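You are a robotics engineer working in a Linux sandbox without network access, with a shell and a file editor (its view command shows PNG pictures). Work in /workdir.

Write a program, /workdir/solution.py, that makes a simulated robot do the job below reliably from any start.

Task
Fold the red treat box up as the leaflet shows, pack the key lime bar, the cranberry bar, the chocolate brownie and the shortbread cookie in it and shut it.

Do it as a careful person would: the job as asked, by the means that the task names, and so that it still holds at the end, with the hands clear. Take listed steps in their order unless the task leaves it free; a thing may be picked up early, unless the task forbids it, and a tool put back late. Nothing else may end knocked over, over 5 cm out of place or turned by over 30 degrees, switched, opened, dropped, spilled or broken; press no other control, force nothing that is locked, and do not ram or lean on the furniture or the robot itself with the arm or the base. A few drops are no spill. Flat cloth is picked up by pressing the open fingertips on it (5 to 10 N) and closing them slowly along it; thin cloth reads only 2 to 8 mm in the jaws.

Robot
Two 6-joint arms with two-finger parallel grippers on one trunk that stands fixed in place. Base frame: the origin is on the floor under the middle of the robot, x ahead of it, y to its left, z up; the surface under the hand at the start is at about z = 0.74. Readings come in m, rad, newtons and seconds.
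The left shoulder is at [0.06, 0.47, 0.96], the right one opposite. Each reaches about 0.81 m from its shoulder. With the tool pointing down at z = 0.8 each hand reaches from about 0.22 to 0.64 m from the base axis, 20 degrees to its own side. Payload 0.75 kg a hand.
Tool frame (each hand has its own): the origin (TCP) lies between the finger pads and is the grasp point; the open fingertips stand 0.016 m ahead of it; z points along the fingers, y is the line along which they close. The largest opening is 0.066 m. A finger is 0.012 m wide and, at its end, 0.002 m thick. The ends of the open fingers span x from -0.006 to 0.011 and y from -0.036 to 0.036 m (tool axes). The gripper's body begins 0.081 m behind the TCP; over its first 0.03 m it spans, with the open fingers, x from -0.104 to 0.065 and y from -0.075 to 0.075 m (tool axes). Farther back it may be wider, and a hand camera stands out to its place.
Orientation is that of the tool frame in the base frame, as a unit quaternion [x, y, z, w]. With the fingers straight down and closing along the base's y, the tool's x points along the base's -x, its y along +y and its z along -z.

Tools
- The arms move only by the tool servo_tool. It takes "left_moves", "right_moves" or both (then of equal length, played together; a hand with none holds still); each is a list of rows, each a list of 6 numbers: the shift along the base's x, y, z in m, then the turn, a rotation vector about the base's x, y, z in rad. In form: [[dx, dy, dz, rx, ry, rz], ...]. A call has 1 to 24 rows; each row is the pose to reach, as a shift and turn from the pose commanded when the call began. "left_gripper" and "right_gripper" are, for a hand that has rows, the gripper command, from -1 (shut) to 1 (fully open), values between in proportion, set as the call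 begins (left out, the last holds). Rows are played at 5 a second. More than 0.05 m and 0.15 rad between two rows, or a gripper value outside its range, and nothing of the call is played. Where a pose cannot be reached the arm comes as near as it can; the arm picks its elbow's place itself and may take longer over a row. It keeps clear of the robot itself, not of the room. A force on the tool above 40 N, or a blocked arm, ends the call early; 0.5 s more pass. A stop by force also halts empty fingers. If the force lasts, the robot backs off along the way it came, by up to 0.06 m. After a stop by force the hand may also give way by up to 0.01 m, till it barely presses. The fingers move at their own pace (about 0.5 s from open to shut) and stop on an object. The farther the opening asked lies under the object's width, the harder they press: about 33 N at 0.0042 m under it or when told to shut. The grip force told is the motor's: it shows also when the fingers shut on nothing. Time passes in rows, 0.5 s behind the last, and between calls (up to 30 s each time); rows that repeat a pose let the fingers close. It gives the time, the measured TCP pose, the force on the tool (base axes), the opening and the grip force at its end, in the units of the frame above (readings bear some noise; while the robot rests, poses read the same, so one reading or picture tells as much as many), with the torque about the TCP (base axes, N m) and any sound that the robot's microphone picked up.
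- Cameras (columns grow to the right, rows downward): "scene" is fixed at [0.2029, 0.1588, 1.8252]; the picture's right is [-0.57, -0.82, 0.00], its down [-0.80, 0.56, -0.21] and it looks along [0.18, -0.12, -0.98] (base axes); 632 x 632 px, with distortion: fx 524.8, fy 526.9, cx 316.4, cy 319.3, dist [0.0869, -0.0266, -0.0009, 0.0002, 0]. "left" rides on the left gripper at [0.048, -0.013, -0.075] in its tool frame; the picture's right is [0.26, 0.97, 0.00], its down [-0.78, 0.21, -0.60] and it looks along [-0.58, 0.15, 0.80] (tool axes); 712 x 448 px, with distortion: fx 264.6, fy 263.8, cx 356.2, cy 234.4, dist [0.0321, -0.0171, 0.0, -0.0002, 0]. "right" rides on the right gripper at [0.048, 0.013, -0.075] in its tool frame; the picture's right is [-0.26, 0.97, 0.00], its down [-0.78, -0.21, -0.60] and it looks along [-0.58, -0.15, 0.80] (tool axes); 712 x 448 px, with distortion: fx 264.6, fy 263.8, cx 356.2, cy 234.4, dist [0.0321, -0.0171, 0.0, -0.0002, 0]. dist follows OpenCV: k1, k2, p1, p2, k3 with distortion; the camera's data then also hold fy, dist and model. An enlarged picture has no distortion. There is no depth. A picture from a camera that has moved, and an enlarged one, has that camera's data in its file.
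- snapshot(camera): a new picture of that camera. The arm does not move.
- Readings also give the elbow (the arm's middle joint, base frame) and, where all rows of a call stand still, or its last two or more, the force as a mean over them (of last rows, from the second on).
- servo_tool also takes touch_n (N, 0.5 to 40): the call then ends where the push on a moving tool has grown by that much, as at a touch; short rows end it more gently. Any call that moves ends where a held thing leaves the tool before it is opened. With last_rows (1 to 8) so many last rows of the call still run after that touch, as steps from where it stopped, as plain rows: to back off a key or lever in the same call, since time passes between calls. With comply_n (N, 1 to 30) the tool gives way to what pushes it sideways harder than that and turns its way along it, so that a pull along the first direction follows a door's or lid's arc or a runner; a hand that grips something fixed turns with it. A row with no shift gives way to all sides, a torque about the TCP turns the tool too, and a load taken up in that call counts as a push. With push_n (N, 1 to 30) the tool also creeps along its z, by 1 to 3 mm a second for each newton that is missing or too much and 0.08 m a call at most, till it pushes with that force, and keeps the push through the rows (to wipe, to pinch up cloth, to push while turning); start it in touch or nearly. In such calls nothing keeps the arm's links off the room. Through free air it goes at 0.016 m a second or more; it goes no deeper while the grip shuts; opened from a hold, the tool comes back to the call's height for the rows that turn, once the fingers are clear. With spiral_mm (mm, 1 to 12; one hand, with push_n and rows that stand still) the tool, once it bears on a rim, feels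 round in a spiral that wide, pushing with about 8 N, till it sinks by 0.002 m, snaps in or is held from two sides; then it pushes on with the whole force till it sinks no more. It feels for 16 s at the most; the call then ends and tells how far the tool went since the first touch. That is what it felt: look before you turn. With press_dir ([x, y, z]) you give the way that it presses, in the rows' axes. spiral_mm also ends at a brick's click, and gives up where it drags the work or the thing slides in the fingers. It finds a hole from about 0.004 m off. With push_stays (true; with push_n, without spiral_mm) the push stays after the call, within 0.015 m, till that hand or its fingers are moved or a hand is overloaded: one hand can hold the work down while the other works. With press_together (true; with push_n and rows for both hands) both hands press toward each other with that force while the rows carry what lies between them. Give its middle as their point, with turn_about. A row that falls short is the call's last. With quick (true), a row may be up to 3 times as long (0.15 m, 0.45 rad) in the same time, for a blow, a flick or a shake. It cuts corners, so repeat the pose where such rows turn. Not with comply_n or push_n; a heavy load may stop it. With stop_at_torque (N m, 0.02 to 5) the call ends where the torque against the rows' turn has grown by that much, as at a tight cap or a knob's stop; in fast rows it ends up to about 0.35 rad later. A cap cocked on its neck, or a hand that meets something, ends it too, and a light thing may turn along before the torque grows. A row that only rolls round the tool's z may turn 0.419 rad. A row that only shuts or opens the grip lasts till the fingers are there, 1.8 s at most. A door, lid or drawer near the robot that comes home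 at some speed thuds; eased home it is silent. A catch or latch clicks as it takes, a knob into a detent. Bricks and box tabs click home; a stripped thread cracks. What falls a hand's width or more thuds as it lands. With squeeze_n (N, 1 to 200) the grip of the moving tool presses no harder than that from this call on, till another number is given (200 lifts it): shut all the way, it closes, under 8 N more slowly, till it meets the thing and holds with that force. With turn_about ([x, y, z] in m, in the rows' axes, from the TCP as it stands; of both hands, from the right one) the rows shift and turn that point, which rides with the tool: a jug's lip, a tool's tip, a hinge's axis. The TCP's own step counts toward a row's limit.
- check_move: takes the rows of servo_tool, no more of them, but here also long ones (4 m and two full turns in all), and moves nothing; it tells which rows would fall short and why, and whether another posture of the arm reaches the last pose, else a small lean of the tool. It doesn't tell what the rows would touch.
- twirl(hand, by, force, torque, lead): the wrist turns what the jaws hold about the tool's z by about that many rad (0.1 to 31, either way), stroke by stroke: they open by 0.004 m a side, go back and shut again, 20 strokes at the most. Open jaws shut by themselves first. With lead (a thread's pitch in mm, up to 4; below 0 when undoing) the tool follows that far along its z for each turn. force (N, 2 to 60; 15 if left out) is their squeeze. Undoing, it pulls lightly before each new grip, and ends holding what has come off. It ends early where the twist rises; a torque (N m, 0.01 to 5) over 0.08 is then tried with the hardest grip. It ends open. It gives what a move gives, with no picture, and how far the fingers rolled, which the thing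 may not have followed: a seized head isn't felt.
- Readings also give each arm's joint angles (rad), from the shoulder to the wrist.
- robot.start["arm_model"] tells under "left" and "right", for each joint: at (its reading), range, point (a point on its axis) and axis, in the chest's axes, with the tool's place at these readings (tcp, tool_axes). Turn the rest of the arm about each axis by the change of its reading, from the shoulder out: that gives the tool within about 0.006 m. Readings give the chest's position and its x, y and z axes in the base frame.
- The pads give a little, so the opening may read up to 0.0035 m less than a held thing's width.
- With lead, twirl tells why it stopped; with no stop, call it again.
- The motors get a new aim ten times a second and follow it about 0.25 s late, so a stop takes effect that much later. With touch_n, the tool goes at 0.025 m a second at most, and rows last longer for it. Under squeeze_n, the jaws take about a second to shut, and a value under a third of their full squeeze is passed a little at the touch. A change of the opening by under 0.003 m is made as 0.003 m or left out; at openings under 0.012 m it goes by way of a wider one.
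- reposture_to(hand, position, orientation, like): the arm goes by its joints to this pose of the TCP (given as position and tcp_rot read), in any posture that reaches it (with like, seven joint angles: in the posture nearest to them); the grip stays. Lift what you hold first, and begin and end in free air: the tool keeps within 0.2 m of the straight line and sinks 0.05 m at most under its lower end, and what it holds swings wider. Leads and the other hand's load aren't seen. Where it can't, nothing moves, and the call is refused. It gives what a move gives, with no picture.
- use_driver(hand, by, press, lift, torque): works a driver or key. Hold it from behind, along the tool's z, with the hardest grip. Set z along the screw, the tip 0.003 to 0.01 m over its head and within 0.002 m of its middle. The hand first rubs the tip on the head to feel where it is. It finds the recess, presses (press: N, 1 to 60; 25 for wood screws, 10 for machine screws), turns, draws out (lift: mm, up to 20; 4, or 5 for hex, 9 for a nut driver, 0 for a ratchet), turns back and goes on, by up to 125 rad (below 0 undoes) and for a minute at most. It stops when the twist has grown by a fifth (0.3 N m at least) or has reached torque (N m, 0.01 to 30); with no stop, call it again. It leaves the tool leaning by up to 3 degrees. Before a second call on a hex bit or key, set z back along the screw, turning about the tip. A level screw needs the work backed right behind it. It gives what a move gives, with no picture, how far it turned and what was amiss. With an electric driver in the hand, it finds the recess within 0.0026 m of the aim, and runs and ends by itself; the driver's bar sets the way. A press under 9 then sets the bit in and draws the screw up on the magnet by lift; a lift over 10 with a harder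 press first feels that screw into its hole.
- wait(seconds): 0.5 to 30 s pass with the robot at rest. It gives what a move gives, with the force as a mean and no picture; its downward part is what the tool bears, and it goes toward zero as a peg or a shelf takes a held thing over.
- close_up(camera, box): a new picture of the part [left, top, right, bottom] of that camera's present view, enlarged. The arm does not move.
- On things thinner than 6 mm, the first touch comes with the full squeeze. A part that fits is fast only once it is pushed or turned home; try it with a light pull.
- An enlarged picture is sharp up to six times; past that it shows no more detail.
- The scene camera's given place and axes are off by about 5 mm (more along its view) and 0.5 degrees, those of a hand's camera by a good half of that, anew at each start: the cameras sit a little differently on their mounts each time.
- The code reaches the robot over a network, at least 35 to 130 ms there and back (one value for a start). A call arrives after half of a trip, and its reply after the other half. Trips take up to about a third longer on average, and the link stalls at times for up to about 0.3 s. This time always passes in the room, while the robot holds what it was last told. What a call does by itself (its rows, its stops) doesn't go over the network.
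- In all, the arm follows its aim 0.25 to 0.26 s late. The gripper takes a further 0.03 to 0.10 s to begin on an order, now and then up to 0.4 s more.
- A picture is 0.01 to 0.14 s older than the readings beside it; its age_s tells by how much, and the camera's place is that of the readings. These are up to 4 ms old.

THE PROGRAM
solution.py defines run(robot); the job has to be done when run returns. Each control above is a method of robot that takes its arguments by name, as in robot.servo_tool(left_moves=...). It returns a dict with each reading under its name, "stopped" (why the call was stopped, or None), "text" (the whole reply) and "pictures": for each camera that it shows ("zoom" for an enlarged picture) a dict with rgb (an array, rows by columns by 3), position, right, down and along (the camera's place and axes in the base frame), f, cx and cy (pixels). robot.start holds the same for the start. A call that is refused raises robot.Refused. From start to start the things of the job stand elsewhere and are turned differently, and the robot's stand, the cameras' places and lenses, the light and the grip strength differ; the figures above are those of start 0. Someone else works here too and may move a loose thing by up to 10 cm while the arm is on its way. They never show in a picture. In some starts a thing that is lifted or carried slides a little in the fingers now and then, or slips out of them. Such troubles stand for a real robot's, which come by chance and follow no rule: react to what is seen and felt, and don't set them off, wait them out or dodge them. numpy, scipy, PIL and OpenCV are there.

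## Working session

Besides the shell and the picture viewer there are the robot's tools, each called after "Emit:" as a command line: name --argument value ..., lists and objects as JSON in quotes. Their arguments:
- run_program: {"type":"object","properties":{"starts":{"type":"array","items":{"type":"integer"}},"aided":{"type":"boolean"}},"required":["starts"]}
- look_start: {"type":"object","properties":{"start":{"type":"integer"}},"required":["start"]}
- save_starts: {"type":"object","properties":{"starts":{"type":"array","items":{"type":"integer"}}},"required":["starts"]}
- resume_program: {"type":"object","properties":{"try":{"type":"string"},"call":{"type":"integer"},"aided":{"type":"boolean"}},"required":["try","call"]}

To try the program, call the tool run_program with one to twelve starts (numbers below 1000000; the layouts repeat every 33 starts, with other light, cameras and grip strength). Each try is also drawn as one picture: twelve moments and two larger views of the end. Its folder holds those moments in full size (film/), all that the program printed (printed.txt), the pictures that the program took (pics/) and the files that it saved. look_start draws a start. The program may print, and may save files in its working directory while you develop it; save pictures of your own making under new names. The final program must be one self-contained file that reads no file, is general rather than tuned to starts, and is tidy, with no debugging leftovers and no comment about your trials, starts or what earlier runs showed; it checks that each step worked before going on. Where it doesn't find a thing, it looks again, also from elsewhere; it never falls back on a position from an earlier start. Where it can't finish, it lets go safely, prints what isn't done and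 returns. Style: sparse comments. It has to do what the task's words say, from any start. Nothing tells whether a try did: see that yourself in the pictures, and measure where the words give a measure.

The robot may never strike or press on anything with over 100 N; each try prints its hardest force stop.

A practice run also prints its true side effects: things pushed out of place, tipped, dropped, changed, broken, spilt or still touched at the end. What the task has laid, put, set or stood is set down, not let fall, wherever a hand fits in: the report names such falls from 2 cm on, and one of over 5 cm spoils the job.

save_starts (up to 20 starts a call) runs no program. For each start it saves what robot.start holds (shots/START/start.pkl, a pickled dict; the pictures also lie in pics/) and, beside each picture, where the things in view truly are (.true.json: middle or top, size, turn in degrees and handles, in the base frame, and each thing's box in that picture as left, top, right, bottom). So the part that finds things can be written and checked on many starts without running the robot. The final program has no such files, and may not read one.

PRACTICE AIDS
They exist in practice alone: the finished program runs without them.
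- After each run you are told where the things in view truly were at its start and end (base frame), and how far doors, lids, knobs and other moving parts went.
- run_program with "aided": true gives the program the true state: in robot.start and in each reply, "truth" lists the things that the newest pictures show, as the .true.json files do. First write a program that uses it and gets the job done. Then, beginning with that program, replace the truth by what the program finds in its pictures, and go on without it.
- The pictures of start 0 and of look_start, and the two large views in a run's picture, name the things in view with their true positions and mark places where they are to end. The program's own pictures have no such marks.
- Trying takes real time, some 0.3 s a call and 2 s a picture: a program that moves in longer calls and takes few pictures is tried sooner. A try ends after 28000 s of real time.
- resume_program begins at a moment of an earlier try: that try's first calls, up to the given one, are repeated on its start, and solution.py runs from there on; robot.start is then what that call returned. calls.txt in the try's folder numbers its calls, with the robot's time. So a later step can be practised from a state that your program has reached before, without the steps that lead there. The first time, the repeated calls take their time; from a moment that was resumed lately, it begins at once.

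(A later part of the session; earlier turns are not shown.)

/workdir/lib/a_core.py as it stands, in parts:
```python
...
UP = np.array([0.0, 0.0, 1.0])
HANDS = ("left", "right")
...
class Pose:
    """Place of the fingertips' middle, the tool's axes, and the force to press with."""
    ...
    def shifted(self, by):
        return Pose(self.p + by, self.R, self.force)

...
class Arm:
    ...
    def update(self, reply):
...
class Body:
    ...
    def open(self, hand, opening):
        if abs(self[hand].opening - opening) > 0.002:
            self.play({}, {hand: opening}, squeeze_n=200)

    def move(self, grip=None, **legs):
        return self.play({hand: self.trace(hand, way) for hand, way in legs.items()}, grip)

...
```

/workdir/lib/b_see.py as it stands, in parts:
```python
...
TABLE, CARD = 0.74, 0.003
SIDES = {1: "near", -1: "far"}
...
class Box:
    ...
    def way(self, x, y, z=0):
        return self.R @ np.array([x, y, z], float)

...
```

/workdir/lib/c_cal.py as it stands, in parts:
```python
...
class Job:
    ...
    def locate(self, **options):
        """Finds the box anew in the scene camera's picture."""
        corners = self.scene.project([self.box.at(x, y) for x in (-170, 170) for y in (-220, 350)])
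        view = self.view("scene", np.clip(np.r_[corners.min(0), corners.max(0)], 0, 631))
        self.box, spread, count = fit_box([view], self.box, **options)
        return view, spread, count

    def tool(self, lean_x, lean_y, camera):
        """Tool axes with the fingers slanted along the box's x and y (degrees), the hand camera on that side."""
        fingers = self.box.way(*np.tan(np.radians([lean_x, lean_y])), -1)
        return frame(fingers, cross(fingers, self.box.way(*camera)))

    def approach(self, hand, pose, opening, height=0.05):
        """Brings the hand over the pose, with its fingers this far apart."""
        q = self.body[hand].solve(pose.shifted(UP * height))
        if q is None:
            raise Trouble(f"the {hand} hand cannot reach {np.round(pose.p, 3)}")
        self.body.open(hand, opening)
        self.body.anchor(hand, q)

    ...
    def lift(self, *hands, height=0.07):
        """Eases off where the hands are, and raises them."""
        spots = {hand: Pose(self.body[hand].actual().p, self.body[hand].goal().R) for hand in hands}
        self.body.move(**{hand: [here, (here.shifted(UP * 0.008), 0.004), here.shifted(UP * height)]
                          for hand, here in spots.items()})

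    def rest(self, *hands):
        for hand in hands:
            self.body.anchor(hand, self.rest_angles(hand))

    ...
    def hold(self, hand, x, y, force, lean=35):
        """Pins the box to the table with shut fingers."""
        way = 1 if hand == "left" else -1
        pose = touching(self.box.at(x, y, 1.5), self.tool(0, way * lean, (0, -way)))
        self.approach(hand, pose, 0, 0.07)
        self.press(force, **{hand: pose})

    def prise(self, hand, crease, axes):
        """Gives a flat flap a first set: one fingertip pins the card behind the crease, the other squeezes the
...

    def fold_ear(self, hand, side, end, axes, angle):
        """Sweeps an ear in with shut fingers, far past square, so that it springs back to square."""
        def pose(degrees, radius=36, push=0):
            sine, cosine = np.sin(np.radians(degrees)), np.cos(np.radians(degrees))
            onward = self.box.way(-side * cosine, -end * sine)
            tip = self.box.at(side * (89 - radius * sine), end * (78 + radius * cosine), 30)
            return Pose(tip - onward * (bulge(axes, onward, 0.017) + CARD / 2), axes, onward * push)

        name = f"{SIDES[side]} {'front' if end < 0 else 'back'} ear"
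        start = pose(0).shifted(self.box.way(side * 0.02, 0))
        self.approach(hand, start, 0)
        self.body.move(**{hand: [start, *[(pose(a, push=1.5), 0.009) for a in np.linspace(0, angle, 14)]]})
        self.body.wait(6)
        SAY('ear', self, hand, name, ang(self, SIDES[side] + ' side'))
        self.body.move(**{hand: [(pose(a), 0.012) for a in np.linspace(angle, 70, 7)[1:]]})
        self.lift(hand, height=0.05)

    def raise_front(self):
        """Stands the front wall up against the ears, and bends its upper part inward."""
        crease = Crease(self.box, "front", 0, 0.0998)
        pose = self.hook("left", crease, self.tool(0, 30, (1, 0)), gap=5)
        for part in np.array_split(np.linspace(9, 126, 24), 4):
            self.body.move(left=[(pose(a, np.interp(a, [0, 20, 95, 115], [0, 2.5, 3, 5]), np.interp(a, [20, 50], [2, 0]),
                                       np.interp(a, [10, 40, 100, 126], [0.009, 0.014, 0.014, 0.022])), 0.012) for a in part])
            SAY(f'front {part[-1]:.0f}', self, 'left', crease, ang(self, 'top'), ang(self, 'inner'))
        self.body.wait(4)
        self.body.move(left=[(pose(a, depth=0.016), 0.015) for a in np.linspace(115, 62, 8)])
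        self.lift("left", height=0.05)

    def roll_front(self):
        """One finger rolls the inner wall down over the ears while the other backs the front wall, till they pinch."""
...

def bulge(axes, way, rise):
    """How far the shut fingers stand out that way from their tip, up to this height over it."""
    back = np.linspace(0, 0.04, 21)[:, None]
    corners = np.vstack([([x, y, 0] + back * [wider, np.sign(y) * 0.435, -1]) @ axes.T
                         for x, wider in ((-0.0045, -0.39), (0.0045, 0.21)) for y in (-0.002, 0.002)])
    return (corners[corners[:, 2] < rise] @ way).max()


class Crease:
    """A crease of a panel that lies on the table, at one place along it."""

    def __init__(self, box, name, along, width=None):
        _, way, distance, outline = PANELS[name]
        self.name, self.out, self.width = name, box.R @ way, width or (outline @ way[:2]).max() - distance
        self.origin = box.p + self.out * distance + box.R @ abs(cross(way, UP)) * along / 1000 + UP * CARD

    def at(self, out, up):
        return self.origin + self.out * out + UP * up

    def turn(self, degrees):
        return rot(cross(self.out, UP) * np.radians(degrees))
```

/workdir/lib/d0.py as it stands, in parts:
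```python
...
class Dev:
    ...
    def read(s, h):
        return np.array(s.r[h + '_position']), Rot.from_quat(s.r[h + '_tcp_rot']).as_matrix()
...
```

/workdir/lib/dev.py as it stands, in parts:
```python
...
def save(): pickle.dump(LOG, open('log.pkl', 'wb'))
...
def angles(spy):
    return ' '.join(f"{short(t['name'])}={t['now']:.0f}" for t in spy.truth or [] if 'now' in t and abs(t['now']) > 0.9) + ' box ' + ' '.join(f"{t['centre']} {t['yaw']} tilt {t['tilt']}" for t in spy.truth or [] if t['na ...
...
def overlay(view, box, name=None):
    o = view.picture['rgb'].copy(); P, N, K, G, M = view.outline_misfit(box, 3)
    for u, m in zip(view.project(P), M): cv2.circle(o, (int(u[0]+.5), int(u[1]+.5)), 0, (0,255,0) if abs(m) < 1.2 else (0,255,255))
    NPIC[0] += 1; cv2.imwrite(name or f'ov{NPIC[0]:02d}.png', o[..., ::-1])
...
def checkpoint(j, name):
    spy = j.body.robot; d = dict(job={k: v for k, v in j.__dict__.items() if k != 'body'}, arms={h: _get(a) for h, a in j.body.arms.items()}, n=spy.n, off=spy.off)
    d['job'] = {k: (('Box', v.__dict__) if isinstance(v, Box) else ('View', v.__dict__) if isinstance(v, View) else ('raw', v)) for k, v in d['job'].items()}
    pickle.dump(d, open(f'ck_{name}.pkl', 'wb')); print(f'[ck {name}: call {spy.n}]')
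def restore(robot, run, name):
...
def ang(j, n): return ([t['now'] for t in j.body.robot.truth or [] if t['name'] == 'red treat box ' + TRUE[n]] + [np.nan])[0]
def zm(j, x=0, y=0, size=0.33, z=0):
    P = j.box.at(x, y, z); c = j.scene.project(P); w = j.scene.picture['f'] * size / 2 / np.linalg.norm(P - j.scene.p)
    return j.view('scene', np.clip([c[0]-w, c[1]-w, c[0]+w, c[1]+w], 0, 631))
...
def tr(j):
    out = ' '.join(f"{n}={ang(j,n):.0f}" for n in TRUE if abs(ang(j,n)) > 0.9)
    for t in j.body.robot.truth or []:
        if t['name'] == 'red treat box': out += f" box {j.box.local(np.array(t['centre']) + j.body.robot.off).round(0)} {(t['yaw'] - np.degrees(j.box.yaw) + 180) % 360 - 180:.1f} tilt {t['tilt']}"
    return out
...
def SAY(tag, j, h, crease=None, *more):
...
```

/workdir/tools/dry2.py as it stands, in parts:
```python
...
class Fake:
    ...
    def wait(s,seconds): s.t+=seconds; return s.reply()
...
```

```bash
cd /workdir && cat tools/dry2.py; cat tools/mont.py; cat tools/replay.py; ls runs/024_start18 runs/024_start18/pics runs/024_start18/film
```

```text
# kinematic clearance check: dry2.py "x,y,yaw" "statements using j"
import sys,pickle,os,numpy as np
from scipy.spatial import cKDTree
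from scipy.spatial.transform import Rotation as Rot
G={}; exec(compile(open('/workdir/solution.py').read(),'solution.py','exec'),G); globals().update({k:v for k,v in G.items() if not k.startswith('__')})
st=pickle.load(open('/workdir/shots/18/start.pkl','rb'))
def grid(x,y,z,s=8):
    a=[np.linspace(l,h,max(2,int((h-l)/s)+1)) for l,h in (x,y,z)]; P=np.stack(np.meshgrid(*a,indexing='ij'),-1).reshape(-1,3)
    return P[np.any((P==[x[0],y[0],z[0]])|(P==[x[1],y[1],z[1]]),1)]
def cloud(h,w):
    c=-13 if h=='left' else 13
    body=np.vstack([grid((-16,22),(-76,76),(-98,-71)),grid((45,64),(c-12,c+12),(-92,-72),6),grid((20,50),(c-3,c+3),(-92,-84)),grid((-110,-62),(-23,23),(-137,-92)),grid((-62,-25),(-23,23),(-137,-110)),grid((-28,35),(-35,35),(-215,-98),12)])
    F=[]
    for z in np.linspace(16.5,-71,20):
        xl,xh=np.interp(-z,[-16.5,48,71],[0,-25,-20]),np.interp(-z,[-16.5,38,50,71],[9,22,30,22]); yi,yo=max(0,8-z)*0.087,np.interp(-z,[-16.5,35,55],[2,23,26])
        F+=[[x,s*(w*500+y),z] for s in (1,-1) for x in np.linspace(xl,xh,5) for y in (yi,(yi+yo)/2,yo)]
    return body/1000,np.array(F)/1000
def boxcloud(box):
    out=[]
    for i,(R,t,_,_) in enumerate(box.frames().values()):
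        ij=np.argwhere(LABELS[::16,::16]==i)[:,::-1]*16/4000-[0.15,0.25]; P=np.vstack([np.c_[ij,np.full(len(ij),0.0015)],EDGE_POINTS[EDGE_PANELS==i]]); out.append(P@R.T+t)
    return np.vstack(out)
class Fake:
    Refused=RuntimeError; start=st; w={'left':0.066,'right':0.066}; t=0; truth=[]; n=0; off=np.zeros(3)
    def reply(s):
        r=dict(st,clock=s.t,stopped=None,text='')
        for h,a in j.body.arms.items():
            p,R=a.chain(a.aim)[:2]; r[h+'_position']=list(p); r[h+'_tcp_rot']=list(Rot.from_matrix(R).as_quat()); r[h+'_joint angles']=list(np.insert(a.aim,2,0)); r[h+'_gripper_width']=s.w[h]
        return r
    def reposture_to(s,hand,like,**k): j.body[hand].aim=np.delete(like,2); s.t+=1; return s.reply()
    def servo_tool(s,**k): s.t+=0.6+0.2*max(len(v) for n,v in k.items() if 'moves' in n); return s.reply()
    def wait(s,seconds): s.t+=seconds; return s.reply()
    def snapshot(s,camera): return dict(pictures={camera:st['pictures'][camera]})
    def close_up(s,camera,box): return dict(pictures={'zoom':st['pictures'][camera]})
f=Fake(); j=Job(f); x,y,yaw=eval(sys.argv[1]); j.box=Box([x,y,0.74],rot(UP*np.radians(yaw)))
for h in HANDS: j.body[h].aim=j.body[h].read=j.rest_angles(h)
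G['DRY']=True
Job.locate=lambda s,*a,**k:(None,np.zeros(9),999)
M={}; play0=Body.play
def note(k,v,info=''):
    if k not in M or v<M[k][0]: M[k]=(v,info)
def play(b,rows,grip=None,**o):
    for h,w in (grip or {}).items(): f.w[h]=G.get('DRYW',lambda h,w,o:w)(h,w,o)
    tag=sys._getframe(1); names=[]
    while tag and len(names)<4:
        if tag.f_code.co_name not in ('move','<module>','anchor'): names.append(f'{tag.f_code.co_name}:{tag.f_lineno}')
        tag=tag.f_back
    tag='<'.join(names[:2]); T=cKDTree(boxcloud(j.box)); C={h:cloud(h,f.w[h]) for h in HANDS}
    for i in range(max([len(r) for r in rows.values()]+[0])):
        W={}
        for h in HANDS:
            a=b[h]; q=rows[h][min(i,len(rows[h])-1)][0] if h in rows else a.aim; p,R,_,pts=a.chain(q); body,fin=(c@R.T+p for c in C[h])
            fore=pts[2]+(pts[3]-pts[2])*np.linspace(0,1,16)[:,None]; W[h]=np.vstack([body,fin]),fore
            if h in rows:
                note('table',body[:,2].min()-0.74,tag); note('box',T.query(body)[0].min(),tag); A=np.vstack([body,fin])
                note('leaflet',(0.60+0.55*(A[:,2]-0.74)-A[:,0]).min(),tag); note('q4',abs(q[4])/1000*57.3,tag); note('lim',np.minimum(q-a.range[:,0],a.range[:,1]-q).min()/1000*57.3,tag)
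                note('reach',0.6059-np.linalg.norm(pts[3]-pts[0]),tag); low=A[A[:,2]<0.86]; note('platform',(low[:,0].min() if len(low) else 1)-0.2,tag)
                prev=rows[h][min(i,len(rows[h])-1)-1][0] if 0<i else a.aim; note('-dq',-abs(q-prev).max()*57.3/1000,tag)
        (A,fa),(B,fb)=W['left'],W['right']; tb=cKDTree(B)
        note('hands',min(tb.query(A)[0].min(),tb.query(fa)[0].min()-0.035,cKDTree(A).query(fb)[0].min()-0.035),tag)
    if 'dry' not in o: return play0(b,rows,grip,**o)
anchor0=Body.anchor
def anchor(b,h,q):
    a=b[h]; rows=[(a.aim+(q-a.aim)*t,np.zeros(3)) for t in np.linspace(0,1,16)[1:]]; keep={k:M.get(k) for k in ('q4','-dq')}
    play(b,{h:rows},dry=True)
    for k,v in keep.items():
        if v: M[k]=v
        else: M.pop(k,None)
    anchor0(b,h,q); f.t+=1.5
Body.anchor=anchor; Body.play=play; os.chdir('/tmp')
for stmt in sys.argv[2:]:
    M.clear(); t0=f.t
    try: exec(stmt)
    except Trouble as e: print('TROUBLE',e)
    lim=dict(table=25,box=15,leaflet=20,q4=15,lim=8,reach=12,platform=20,hands=30); lim['-dq']=-17
    print(stmt[:50],f'{f.t-t0:.0f}s',' '.join(f"{k}={v*1000:.0f}"+(f'[{i}]' if v*1000<lim[k] else '') for k,(v,i) in M.items()))
import sys
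from PIL import Image, ImageDraw
# mont.py out cols scale files...
out,cols,sc=sys.argv[1],int(sys.argv[2]),float(sys.argv[3]); fs=sys.argv[4:]
ims=[Image.open(f).convert('RGB') for f in fs]
ims=[i.resize((int(i.width*sc),int(i.height*sc)),Image.LANCZOS) for i in ims]
w=max(i.width for i in ims); h=max(i.height for i in ims)
W=Image.new('RGB',(w*cols,h*((len(ims)+cols-1)//cols)))
for k,i in enumerate(ims):
    ImageDraw.Draw(i).text((3,3),fs[k].split('/')[-1][:-4],fill='yellow'); W.paste(i,(w*(k%cols),h*(k//cols)))
W.save(out)
# replay a run's logged replies through its own solution.py; prints aim/command/read joints for one hand in a clock range
import sys,pickle,os,io,contextlib,numpy as np
run,h,t0,t1=sys.argv[1],sys.argv[2],float(sys.argv[3]),float(sys.argv[4])
log=pickle.load(open(f'runs/{run}/log.pkl','rb')); G={}; exec(compile(open(f'runs/{run}/solution.py').read(),'s','exec'),G)
np.set_printoptions(precision=3,suppress=True,linewidth=200); out=[]
class Fake:
    Refused=RuntimeError; start=log[0][2]; i=0
    def __getattr__(s,n):
        def call(**k): s.i+=1; return log[s.i][2]
        return call
old=G['Body'].take
def take(b,r):
    old(b,r); a=b[h]
    if t0<=r['clock']<=t1:
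        p,R=a.command; rg=a.range; a.range=rg+[-1,1]; o,sh=a.offsets,a.shift; a.offsets,a.shift=o*0,sh*0; qc=a.solve(G['Pose'](p+R@G['TIP'],R),a.aim); a.range,a.offsets,a.shift=rg,o,sh
        out.append(f"{r['clock']:.1f} aim {a.aim} read-aim {((a.read-a.aim)*1000).round()} read-cmd {((a.read-qc)*1000).round() if qc is not None else None} F {a.felt} w {a.opening}")
G['Body'].take=take; os.chdir('/tmp')
with contextlib.redirect_stdout(io.StringIO()):
    try: G['run'](Fake())
    except Exception as e: out.append(repr(e))
print('\n'.join(out))
runs/024_start18:
calls.txt
ck_placed.pkl
ck_prised.pkl
ck_sides.pkl
film
film.png
log.pkl
pics
printed.txt
solution.py

runs/024_start18/film:
00_68s.png
01_82s.png
02_87s.png
03_100s.png
04_106s.png
05_122s.png
06_130s.png
07_146s.png
08_157s.png
09_176s.png
10_190s.png
11_202s.png

runs/024_start18/pics:
065_zoom.json
065_zoom.png
080_zoom.json
080_zoom.png
092_zoom.json
092_zoom.png
111_zoom.json
111_zoom.png
129_zoom.json
129_zoom.png
```

View /workdir/start0/pics/000_scene.png

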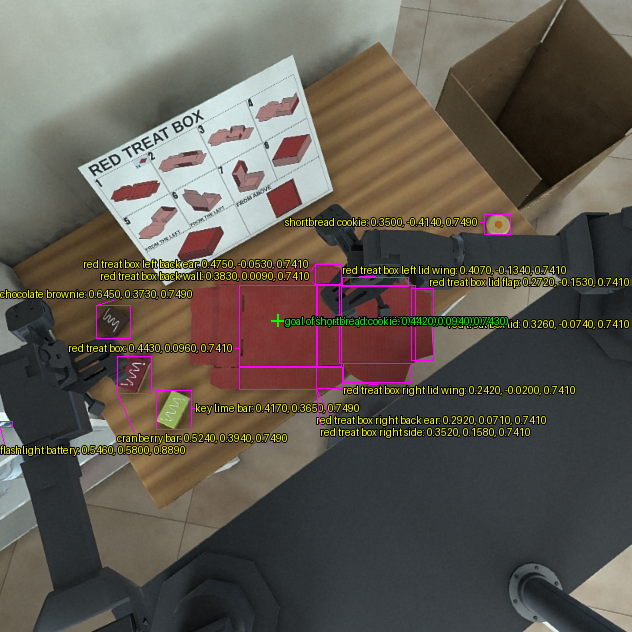

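View /workdir/runs/024_start18/film/11_202s.png

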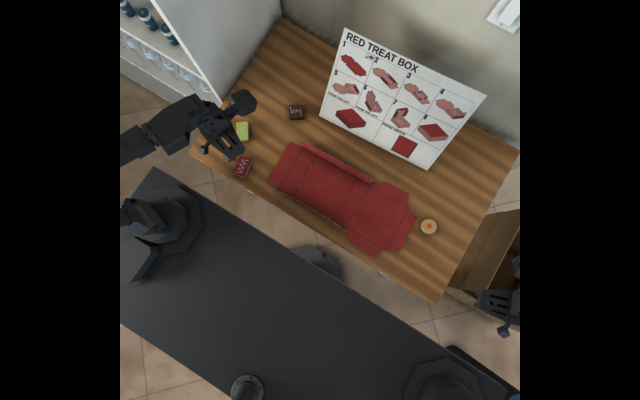

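```bash
cd /workdir && ./mk exp/none.py && python tools/dry2.py "0.415,0.12,180" "j.box.angles.update({'far side':82,'near side':84})" "j.hold('left',0,-110,12,40)" "j.fold_ear('right',-1,1,j.tool(-20,-35,(0.5,0.8)),160)" "j.fold_ear('right',-1,1,j.tool(-20,-35,(-0.5,0.8)),160)" "j.fold_ear('right',-1,1,j.tool(-20,-35,(0.7,0.7)),160)" "j.fold_ear('right',1,1,j.tool(5,-30,(0.5,0.8)),160)" "j.lift('left');j.rest(*HANDS)" "j.hold('right',0,62,20,42)" "j.raise_front()" "j.roll_front()"
```

```text
j.box.angles.update({'far side':82,'near side':84} 0s 
j.hold('left',0,-110,12,40) 6s table=34 box=43 leaflet=142 lim=35 reach=233 platform=139 hands=521 q4=41 -dq=-6
j.fold_ear('right',-1,1,j.tool(-20,-35,(0.5,0.8)), 19s table=63 box=44 leaflet=60 lim=11 reach=43 platform=162 hands=125 q4=21 -dq=-4
j.fold_ear('right',-1,1,j.tool(-20,-35,(-0.5,0.8)) 17s table=51 box=42 leaflet=60 lim=11 reach=44 platform=169 hands=107 q4=20 -dq=-4
j.fold_ear('right',-1,1,j.tool(-20,-35,(0.7,0.7)), 17s table=65 box=41 leaflet=63 lim=11 reach=43 platform=176 hands=129 q4=21 -dq=-4
j.fold_ear('right',1,1,j.tool(5,-30,(0.5,0.8)),160 17s table=72 box=45 leaflet=175 lim=19 reach=72 platform=39 hands=102 q4=30 -dq=-4
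j.lift('left');j.rest(*HANDS) 7s table=34 box=43 leaflet=142 q4=41 lim=34 reach=109 platform=139 -dq=-6 hands=150
j.hold('right',0,62,20,42) 5s table=30 box=23 leaflet=141 lim=15 reach=79 platform=139 hands=259 q4=34 -dq=-4
j.raise_front() 20s table=55 box=83 leaflet=126 lim=40 reach=175 platform=155 hands=36 q4=38 -dq=-5
j.roll_front() 18s table=101 box=61 leaflet=138 lim=34 reach=144 platform=155 hands=36 q4=49 -dq=-4
```

```bash
cd /workdir && cat > exp/e14.py <<'EOF'
def run(robot):
    j = restore(robot, '024_start18', 'sides'); b = j.body; j.box.angles['near side'] = 84
    def look(*names):
        v, sp, n = j.locate(creases=names); print('SEEN', j.box.p.round(4), np.degrees(j.box.yaw).round(1), [round(j.box.angles[k]) for k in names], n, '| true', tr(j)); overlay(v, j.box)
    try:
        j.hold('right', 0, 200, 12, 30)
        j.fold_ear('left', -1, -1, j.tool(0, 0, (0.7, -0.7)), 140)
        j.fold_ear('left', 1, -1, j.tool(20, 5, (0.7, -0.7)), 140)
        j.lift('right'); j.rest(*HANDS)
        j.box.angles.update({'far front ear': 80, 'near front ear': 80}); look('far front ear', 'near front ear')
        checkpoint(j, 'ears1')
        j.hold('left', 0, -110, 12, 40)
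        j.fold_ear('right', -1, 1, j.tool(-20, -35, (0.7, 0.7)), 140)
        j.fold_ear('right', 1, 1, j.tool(5, -30, (0.5, 0.8)), 140)
        j.lift('left'); j.rest(*HANDS)
        j.box.angles.update({'far back ear': 80, 'near back ear': 80}); look('far back ear', 'near back ear')
        checkpoint(j, 'ears2')
    finally: save()
EOF
./mk exp/e14.py
```

```text
(no output)
```

Emit:
resume_program --try "runs/024_start18" --call 101 --aided true

```text
start 18: the program ran to its end; ended at 290 s after 33 calls; force stops 0; side effects: none; picture: runs/025_start18/film.png
truly, at the start (base frame, m): red treat box middle [0.424, 0.149, 0.741], turned -175.0 degrees; key lime bar middle [0.431, 0.468, 0.749], turned -144.0 degrees; red treat box inside top [0.424, 0.148, 0.743], turned -175.0 degrees; cranberry bar middle [0.326, 0.401, 0.749], turned -169.0 degrees; chocolate brownie middle [0.588, 0.349, 0.749], turned 123.0 degrees; shortbread cookie middle [0.48, -0.237, 0.749], turned 94.0 degrees; red treat box right back ear middle [0.323, 0.035, 0.741], turned to 0.0 degrees (shut 90.0, open 0.0); red treat box right lid wing middle [0.342, -0.068, 0.741], turned to 0.0 degrees (shut 90.0, open 0.0); red treat box inner wall middle [0.41, 0.309, 0.741], turned to 0.0 degrees (shut 90.0, open 0.0); red treat box wall top middle [0.412, 0.282, 0.741], turned to -0.0 degrees (shut 90.0, open 0.0); red treat box right side middle [0.314, 0.14, 0.741], turned to 0.0 degrees (shut 90.0, open 0.0); red treat box front wall middle [0.415, 0.255, 0.741], turned to -0.0 degrees (shut 90.0, open 0.0); red treat box back wall middle [0.433, 0.044, 0.741], turned to -0.0 degrees (shut 90.0, open 0.0); red treat box lid middle [0.442, -0.056, 0.741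], turned to 0.0 degrees (shut 90.0, open 0.0); red treat box left front ear middle [0.525, 0.266, 0.741], turned to -0.0 degrees (shut 90.0, open 0.0); red treat box right front ear middle [0.304, 0.247, 0.741], turned to -0.0 degrees (shut 90.0, open 0.0)
truly, at the end (base frame, m): red treat box middle [0.448, 0.126, 0.742], turned -176.0 degrees; key lime bar middle [0.431, 0.468, 0.749], turned -144.0 degrees; red treat box inside top [0.448, 0.124, 0.743], turned -176.0 degrees; cranberry bar middle [0.326, 0.401, 0.749], turned -169.0 degrees; chocolate brownie middle [0.588, 0.349, 0.749], turned 123.0 degrees; shortbread cookie middle [0.48, -0.237, 0.749], turned 94.0 degrees; red treat box right front ear middle [0.353, 0.228, 0.765], turned to 0.9 degrees (shut 90.0, open 0.0); red treat box inner wall middle [0.438, 0.286, 0.742], turned to 0.7 degrees (shut 90.0, open 0.0); red treat box wall top middle [0.44, 0.259, 0.742], turned to 0.3 degrees (shut 90.0, open 0.0); red treat box front wall middle [0.441, 0.232, 0.742], turned to 0.0 degrees (shut 90.0, open 0.0); red treat box left front ear middle [0.532, 0.239, 0.765], turned to 5.5 degrees (shut 90.0, open 0.0); red treat box right side middle [0.359, 0.121, 0.766], turned to 84.5 degrees (shut 90.0, open 0.0); red treat box lid flap middle [0.466, -0.176, 0.742], turned to 0.1 degrees (shut 90.0, open 0.0); flashlight battery middle [0.546, 0.68, 0.889], turned -90.0 degrees; red treat box right lid wing middle [0.36, -0.089, 0.742], turned to 0.3 degrees (shut 90.0, open 0.0); red treat box left side middle [0.541, 0.132, 0.765], turned to 72.3 degrees (shut 90.0, open 0.0)
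truly, parts that move: red treat box right back ear turns from 90 (shut) to 0 (open) degrees: 0 at the start, -20.6 to 5.6 on the way, 2.9 at the end; red treat box right lid wing turns from 90 (shut) to 0 (open) degrees: 0 at the start, 0 to 0.4 on the way, 0.3 at the end; red treat box inner wall turns from 90 (shut) to 0 (open) degrees: 0 at the start, 0 to 1.2 on the way, 0.7 at the end; red treat box wall top turns from 90 (shut) to 0 (open) degrees: -0 at the start, -0.2 to 0.9 on the way, 0.3 at the end; red treat box right side turns from 90 (shut) to 0 (open) degrees: 0 at the start, 0 to 143.5 on the way, 84.5 at the end; red treat box front wall turns from 90 (shut) to 0 (open) degrees: -0 at the start, -1.1 to 0.3 on the way, 0 at the end; red treat box back wall turns from 90 (shut) to 0 (open) degrees: -0 at the start, -0.3 to 0.2 on the way, -0.1 at the end; red treat box lid turns from 90 (shut) to 0 (open) degrees: 0 at the start, -0.2 to 0.1 on the way, 0.1 at the end
ear t219 w0.0 [-62.1 -59.6  32.5] e [-6. -1.  3.] F [ 4. -6.  3.] 1.6 126.3
ear t236 w0.0 [ 63.7 -49.5  29.9] e [ 2.  4. -0.] F [ 2. -4.  4.] 0.1 119.1
SEEN [0.4357 0.1215 0.74  ] 177.5 [80, 67] 424 | true near side=84 far side=81 near front ear=2 far front ear=6 inner=1 box [3. 0. 1.] 0.5 tilt 0
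[ck ears1: call 118]
ear t264 w0.0 [-62.6  54.1  29.3] e [-1.  0. -1.] F [ 7. 10.  3.] 134.2 72.3
ear t280 w0.0 [68.  49.5 30.1] e [ 5. -3.  0.] F [6. 9. 3.] 2.1 109.7
SEEN [0.4531 0.1277 0.74  ] 182.0 [90, 80] 272 | true near side=84 far side=72 far front ear=6 box [ 5. -0.  1.] 2.0 tilt 0
[ck ears2: call 134]
```

View /workdir/runs/025_start18/film.png

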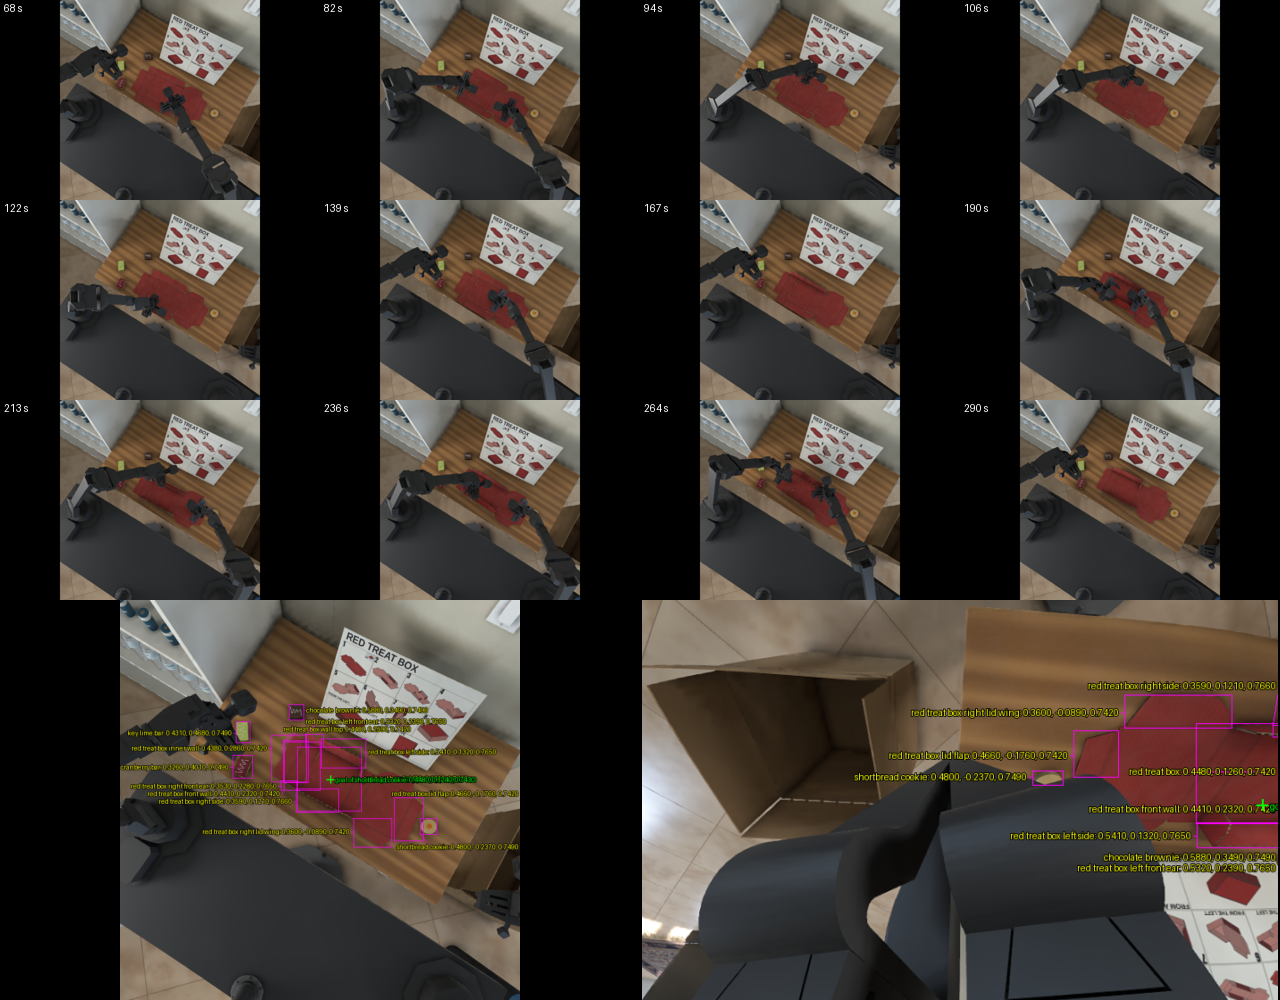

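```bash
cd /workdir && ls runs/025_start18/pics && python tools/mont.py view/m.png 3 0.7 runs/025_start18/pics/*zoom.png
```

```text
130_zoom.json
130_zoom.png
150_zoom.json
150_zoom.png
169_zoom.json
169_zoom.png
```

View /workdir/view/m.png

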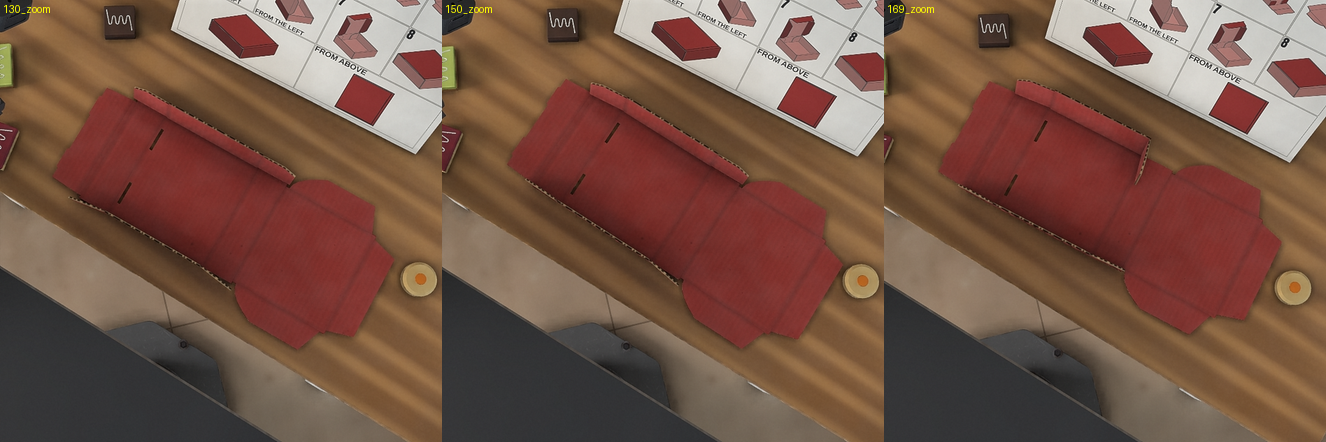

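```bash
cd /workdir && python - <<'EOF'
import re
s=open('lib/c_cal.py').read()
a=s.index('    def fold_ear('); b=s.index('    def raise_front(')
s=s[:a]+'''    def fold_ear(self, hand, side, end, angle=138):
        """Sweeps an ear in far past square, pushing low down so that its side wall stays upright."""
        axes, outward, opening = self.tool(0, -end * 40, (0, end)), self.box.way(side, 0), 0.044

        def pose(degrees, push=0):
            sine, cosine = np.sin(np.radians(degrees)), np.cos(np.radians(degrees))
            onward = self.box.way(-side * cosine, -end * sine)
            spot = self.box.at(side * (87 - 42 * sine), end * (78 + 42 * cosine), 14)
            tip = spot - onward * (bulge(axes, outward, onward, 0.031) + CARD / 2)
            return Pose(tip - outward * opening / 2, axes, onward * push)

        name = f"{SIDES[side]} {'front' if end < 0 else 'back'} ear"
        start = pose(0).shifted(outward * 0.022)
        self.approach(hand, start, opening, 0.07)
        self.body.move(**{hand: [start.shifted(UP * 0.015), (start, 0.008),
                                 *[(pose(a, 1.5), 0.009) for a in np.linspace(0, angle, 14)]]})
        self.body.wait(6)
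        SAY('ear', self, hand, name, ang(self, SIDES[side] + ' side'))
        self.body.move(**{hand: [(pose(a), 0.012) for a in np.linspace(angle, 55, 8)[1:]]})
        self.lift(hand)

'''+s[b:]
a=s.index('def bulge('); b=s.index('class Crease')
s=s[:a]+'''def bulge(axes, outward, way, rise):
    """How far the finger on the outward side stands out that way from its tip, up to this height over it."""
    back, sense = np.linspace(0, 0.05, 26)[:, None], np.sign(axes[:, 1] @ outward)
    corners = np.vstack([([x, y * sense, 0] + back * [wider, thicker * sense, -1]) @ axes.T
                         for x, wider in ((-0.0045, -0.39), (0.0045, 0.21)) for y, thicker in ((0, 0.07), (0.002, 0.41))])
    return (corners[corners[:, 2] < rise] @ way).max()


'''+s[b:]
open('lib/c_cal.py','w').write(s)
EOF
./mk exp/none.py && python tools/dry2.py "0.415,0.12,180" "j.box.angles.update({'far side':82,'near side':84})" "j.hold('left',0,-45,22,40)" "j.fold_ear('right',-1,1)"  "j.fold_ear('right',1,1)"  "j.box.angles.update({'far back ear':82,'near back ear':84})" "j.lift('left');j.rest(*HANDS)" "j.hold('right',0,15,22,38)" "j.fold_ear('left',-1,-1)"  "j.fold_ear('left',1,-1)"
```

```text
j.box.angles.update({'far side':82,'near side':84} 0s 
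j.hold('left',0,-45,22,40) 6s table=34 box=19 leaflet=142 lim=33 reach=210 platform=139 hands=464 q4=38 -dq=-6
j.fold_ear('right',-1,1) 19s table=43 box=25 leaflet=59 lim=10 reach=47 platform=162 hands=62 q4=37 -dq=-4
j.fold_ear('right',1,1) 17s table=43 box=25 leaflet=161 lim=18 reach=88 platform=50 hands=62 q4=24 -dq=-8
j.box.angles.update({'far back ear':82,'near back  0s 
j.lift('left');j.rest(*HANDS) 7s table=34 box=19 leaflet=142 q4=38 lim=33 reach=136 platform=139 -dq=-6 hands=116
j.hold('right',0,15,22,38) 6s table=37 box=12[press:652<hold:690] leaflet=143 lim=6[press:652<hold:690] reach=35 platform=139 hands=210 q4=40 -dq=-3
j.fold_ear('left',-1,-1) 17s table=43 box=24 leaflet=59 lim=27 reach=151 platform=162 hands=28[fold_ear:764] q4=41 -dq=-5
j.fold_ear('left',1,-1) 17s table=43 box=24 leaflet=160 lim=26 reach=209 platform=50 hands=28[fold_ear:764] q4=36 -dq=-9
```

```bash
cd /workdir && cat > exp/e14.py <<'EOF'
def run(robot):
    j = restore(robot, '024_start18', 'sides'); b = j.body; j.box.angles['near side'] = 84
    def look(*names):
        v, sp, n = j.locate(creases=names); print('SEEN', j.box.p.round(4), np.degrees(j.box.yaw).round(1), [round(j.box.angles[k]) for k in names], n, '| true', tr(j)); overlay(v, j.box)
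    try:
        j.hold('right', 0, 50, 22, 40)
        j.fold_ear('left', -1, -1)
        j.fold_ear('left', 1, -1)
        j.lift('right'); j.rest(*HANDS)
        j.box.angles.update({'far front ear': 80, 'near front ear': 80}); look('far front ear', 'near front ear')
        checkpoint(j, 'ears1')
        j.hold('left', 0, -108, 22, 40)
        j.fold_ear('right', -1, 1)
        j.fold_ear('right', 1, 1)
        j.lift('left'); j.rest(*HANDS)
        j.box.angles.update({'far back ear': 80, 'near back ear': 80}); look('far back ear', 'near back ear')
        checkpoint(j, 'ears2')
    finally: save()
EOF
./mk exp/e14.py
```

```text
(no output)
```

Emit:
resume_program --try "runs/024_start18" --call 101 --aided true

```text
start 18: the program ran to its end; ended at 295 s after 35 calls; force stops 0; side effects: none; picture: runs/026_start18/film.png
truly, at the start (base frame, m): red treat box middle [0.424, 0.149, 0.741], turned -175.0 degrees; key lime bar middle [0.431, 0.468, 0.749], turned -144.0 degrees; red treat box inside top [0.424, 0.148, 0.743], turned -175.0 degrees; cranberry bar middle [0.326, 0.401, 0.749], turned -169.0 degrees; chocolate brownie middle [0.588, 0.349, 0.749], turned 123.0 degrees; shortbread cookie middle [0.48, -0.237, 0.749], turned 94.0 degrees; red treat box right back ear middle [0.323, 0.035, 0.741], turned to 0.0 degrees (shut 90.0, open 0.0); red treat box right lid wing middle [0.342, -0.068, 0.741], turned to 0.0 degrees (shut 90.0, open 0.0); red treat box inner wall middle [0.41, 0.309, 0.741], turned to 0.0 degrees (shut 90.0, open 0.0); red treat box wall top middle [0.412, 0.282, 0.741], turned to -0.0 degrees (shut 90.0, open 0.0); red treat box right side middle [0.314, 0.14, 0.741], turned to 0.0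 degrees (shut 90.0, open 0.0); red treat box front wall middle [0.415, 0.255, 0.741], turned to -0.0 degrees (shut 90.0, open 0.0); red treat box back wall middle [0.433, 0.044, 0.741], turned to -0.0 degrees (shut 90.0, open 0.0); red treat box lid middle [0.442, -0.056, 0.741], turned to 0.0 degrees (shut 90.0, open 0.0); red treat box left front ear middle [0.525, 0.266, 0.741], turned to -0.0 degrees (shut 90.0, open 0.0); red treat box right front ear middle [0.304, 0.247, 0.741], turned to -0.0 degrees (shut 90.0, open 0.0)
truly, at the end (base frame, m): red treat box middle [0.416, 0.128, 0.742], turned -179.0 degrees; key lime bar middle [0.431, 0.468, 0.749], turned -144.0 degrees; red treat box inside top [0.416, 0.127, 0.743], turned -179.0 degrees; cranberry bar middle [0.326, 0.401, 0.749], turned -169.0 degrees; chocolate brownie middle [0.588, 0.349, 0.749], turned 123.0 degrees; shortbread cookie middle [0.48, -0.237, 0.749], turned 94.0 degrees; red treat box inner wall middle [0.412, 0.288, 0.742], turned to -0.0 degrees (shut 90.0, open 0.0); red treat box right front ear middle [0.353, 0.209, 0.769], turned to 81.1 degrees (shut 90.0, open 0.0); red treat box wall top middle [0.413, 0.261, 0.742], turned to 0.6 degrees (shut 90.0, open 0.0); red treat box front wall middle [0.414, 0.234, 0.742], turned to -0.0 degrees (shut 90.0, open 0.0); red treat box left front ear middle [0.477, 0.214, 0.771], turned to 78.9 degrees (shut 90.0, open 0.0); red treat box lid flap middle [0.424, -0.174, 0.742], turned to 0.0 degrees (shut 90.0, open 0.0); red treat box right side middle [0.326, 0.126, 0.765], turned to 82.1 degrees (shut 90.0, open 0.0); red treat box left side middle [0.508, 0.131, 0.765], turned to 78.1 degrees (shut 90.0, open 0.0); flashlight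 battery middle [0.546, 0.68, 0.889], turned -90.0 degrees; red treat box right lid wing middle [0.321, -0.084, 0.742], turned to 0.3 degrees (shut 90.0, open 0.0)
truly, parts that move: red treat box right back ear turns from 90 (shut) to 0 (open) degrees: 0 at the start, -7.9 to 136.3 on the way, 79.7 at the end; red treat box right lid wing turns from 90 (shut) to 0 (open) degrees: 0 at the start, 0 to 0.3 on the way, 0.3 at the end; red treat box inner wall turns from 90 (shut) to 0 (open) degrees: 0 at the start, 0 to 0 on the way, -0 at the end; red treat box wall top turns from 90 (shut) to 0 (open) degrees: -0 at the start, -0 to 0.6 on the way, 0.6 at the end; red treat box right side turns from 90 (shut) to 0 (open) degrees: 0 at the start, 0 to 84.4 on the way, 82.1 at the end; red treat box front wall turns from 90 (shut) to 0 (open) degrees: -0 at the start, -0.1 to 0.1 on the way, -0 at the end; red treat box back wall turns from 90 (shut) to 0 (open) degrees: -0 at the start, -0 to 0.2 on the way, -0 at the end; red treat box lid turns from 90 (shut) to 0 (open) degrees: 0 at the start, -0.1 to 0 on the way, 0 at the end
ear t220 w43.5 [-55.9 -51.6  14.6] e [-3. -0.  1.] F [ 5. -3.  3.] 135.4 76.3
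ear t237 w43.5 [ 10.6 -49.2  15. ] e [1. 3. 1.] F [-3. -1.  2.] 138.8 81.5
SEEN [0.4154 0.1296 0.74  ] 181.3 [83, 89] 482 | true near side=81 far side=76 near front ear=81 far front ear=79 box [-0.  0.  0.] 0.7 tilt 0
[ck ears1: call 118]
ear t268 w43.5 [-11.7  52.5  13. ] e [-2.  1. -1.] F [ 9. 10.  4.] 132.9 77.8
ear t284 w43.5 [55.4 50.1 12.8] e [ 2. -2. -1.] F [5. 6. 4.] 136.3 82.4
SEEN [0.4168 0.1296 0.74  ] 181.1 [86, 75] 446 | true near side=82 far side=78 near front ear=81 far front ear=79 box [1. 0. 1.] -0.1 tilt 0
[ck ears2: call 136]
```

```bash
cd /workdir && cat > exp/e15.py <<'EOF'
def run(robot):
    j = restore(robot, '026_start18', 'ears2'); b = j.body
    def look(*names):
        v, sp, n = j.locate(creases=names); print('SEEN', j.box.p.round(4), np.degrees(j.box.yaw).round(1), [round(j.box.angles[k]) for k in names], n, '| true', tr(j)); overlay(v, j.box)
    try:
        print(j.prise('left', Crease(j.box, 'inner', 0, 0.0449), j.tool(8, 0, (1, 0)))); j.box.angles['inner'] = 12; look()
        checkpoint(j, 'prised')
        j.hold('right', 0, 62, 22, 42)
        j.raise_front(); zm(j, 0, -80, 0.3); print(tr(j))
        checkpoint(j, 'raised')
    finally: save()
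EOF
./mk exp/e15.py
```

```text
(no output)
```

Emit:
resume_program --try "runs/026_start18" --call 136 --aided true

```text
start 18: the program ran to its end; ended at 344 s after 24 calls; force stops 0; side effects: treat box is still touched; picture: runs/027_start18/film.png
truly, at the start (base frame, m): red treat box middle [0.424, 0.149, 0.741], turned -175.0 degrees; key lime bar middle [0.431, 0.468, 0.749], turned -144.0 degrees; red treat box inside top [0.424, 0.148, 0.743], turned -175.0 degrees; cranberry bar middle [0.326, 0.401, 0.749], turned -169.0 degrees; chocolate brownie middle [0.588, 0.349, 0.749], turned 123.0 degrees; shortbread cookie middle [0.48, -0.237, 0.749], turned 94.0 degrees; red treat box right back ear middle [0.323, 0.035, 0.741], turned to 0.0 degrees (shut 90.0, open 0.0); red treat box right lid wing middle [0.342, -0.068, 0.741], turned to 0.0 degrees (shut 90.0, open 0.0); red treat box inner wall middle [0.41, 0.309, 0.741], turned to 0.0 degrees (shut 90.0, open 0.0); red treat box wall top middle [0.412, 0.282, 0.741], turned to -0.0 degrees (shut 90.0, open 0.0); red treat box right side middle [0.314, 0.14, 0.741], turned to 0.0 degrees (shut 90.0, open 0.0); red treat box front wall middle [0.415, 0.255, 0.741], turned to -0.0 degrees (shut 90.0, open 0.0); red treat box back wall middle [0.433, 0.044, 0.741], turned to -0.0 degrees (shut 90.0, open 0.0); red treat box lid middle [0.442, -0.056, 0.741], turned to 0.0 degrees (shut 90.0, open 0.0); red treat box left front ear middle [0.525, 0.266, 0.741], turned to -0.0 degrees (shut 90.0, open 0.0); red treat box right front ear middle [0.304, 0.247, 0.741], turned to -0.0 degrees (shut 90.0, open 0.0)
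truly, at the end (base frame, m): red treat box middle [0.417, 0.126, 0.741], turned -178.0 degrees; key lime bar middle [0.431, 0.468, 0.749], turned -144.0 degrees; red treat box inside top [0.417, 0.124, 0.743], turned -178.0 degrees; cranberry bar middle [0.326, 0.401, 0.749], turned -169.0 degrees; chocolate brownie middle [0.588, 0.349, 0.749], turned 123.0 degrees; shortbread cookie middle [0.48, -0.237, 0.749], turned 94.0 degrees; red treat box back wall middle [0.42, 0.02, 0.741], turned to 0.3 degrees (shut 90.0, open 0.0); red treat box right back ear middle [0.355, 0.041, 0.77], turned to 79.5 degrees (shut 90.0, open 0.0); red treat box left back ear middle [0.485, 0.043, 0.77], turned to 77.4 degrees (shut 90.0, open 0.0); red treat box inner wall middle [0.414, 0.24, 0.81], turned to 4.4 degrees (shut 90.0, open 0.0); red treat box right side middle [0.327, 0.123, 0.765], turned to 79.4 degrees (shut 90.0, open 0.0); red treat box left side middle [0.509, 0.128, 0.765], turned to 78.0 degrees (shut 90.0, open 0.0); red treat box wall top middle [0.414, 0.237, 0.783], turned to 27.6 degrees (shut 90.0, open 0.0); red treat box lid middle [0.423, -0.081, 0.742], turned to -0.3 degrees (shut 90.0, open 0.0); red treat box front wall middle [0.415, 0.222, 0.761], turned to 52.7 degrees (shut 90.0, open 0.0); red treat box left front ear middle [0.479, 0.211, 0.771], turned to 79.0 degrees (shut 90.0, open 0.0)
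truly, parts that move: red treat box right back ear turns from 90 (shut) to 0 (open) degrees: 0 at the start, -7.9 to 136.3 on the way, 79.5 at the end; red treat box right lid wing turns from 90 (shut) to 0 (open) degrees: 0 at the start, 0 to 0.3 on the way, 0.3 at the end; red treat box inner wall turns from 90 (shut) to 0 (open) degrees: 0 at the start, 0 to 15.5 on the way, 4.4 at the end; red treat box wall top turns from 90 (shut) to 0 (open) degrees: -0 at the start, -0 to 52.3 on the way, 27.6 at the end; red treat box right side turns from 90 (shut) to 0 (open) degrees: 0 at the start, 0 to 84.4 on the way, 79.4 at the end; red treat box front wall turns from 90 (shut) to 0 (open) degrees: -0 at the start, -0.3 to 94.6 on the way, 52.7 at the end; red treat box back wall turns from 90 (shut) to 0 (open) degrees: -0 at the start, -0 to 0.3 on the way, 0.3 at the end; red treat box lid turns from 90 (shut) to 0 (open) degrees: 0 at the start, -0.3 to 0 on the way, -0.3 at the end
prise t311 w57.0 [   3.2 -180.7   24. ] e [ 0. -0. -0.] F [ 5. -8. 22.] 15.4 0.0591
True
SEEN [0.4173 0.1263 0.74  ] 181.1 [] 474 | true near side=82 far side=78 near front ear=81 far front ear=79 top=1 inner=3 box [ 1. -0.  1.] 0.9 tilt 0
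[ck prised: call 147]
hooked t328 w65.9 [  -0.5 -180.6   -0.3] e [-1. -4. -1.] F [ 9. -9.  5.] -0.0
front 34 t330 w65.9 [  -3.1 -161.9   46.8] e [-3. -4.  1.] F [ 0. -5. -6.] 18.8 14.7 13.2
front 65 t332 w65.9 [  -3.1 -119.3   81.4] e [-3. -0.  3.] F [ 0. -4. -5.] 55.1 12.9 11.3
front 95 t334 w65.9 [ -0.8 -73.9  87.8] e [-1.  1.  1.] F [ 6. -7.  2.] 87.4 10.2 8.9
front 126 t336 w65.9 [ -0.7 -39.2  64.4] e [-1. -2. -1.] F [  9. -11.   5.] 94.6 50.7 15.5
near side=79 far side=78 far front ear=79 near back ear=80 far back ear=77 front=53 top=28 inner=4 box [ 1. -1.  0.] 0.9 tilt 0
[ck raised: call 160]
```

```bash
cd /workdir && cat > exp/e16.py <<'EOF'
def run(robot):
    j = restore(robot, '027_start18', 'raised'); b = j.body
    def look(*names):
        v, sp, n = j.locate(creases=names); print('SEEN', j.box.p.round(4), np.degrees(j.box.yaw).round(1), [round(j.box.angles[k]) for k in names], n, '| true', tr(j)); overlay(v, j.box)
    try:
        j.roll_front(); zm(j, 0, -80, 0.3); print(tr(j))
        j.lift('right'); j.rest(*HANDS); j.box.angles.update(front=90, top=90, inner=90); look()
        checkpoint(j, 'rolled')
    finally: save()
EOF
./mk exp/e16.py
```

```text
(no output)
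```

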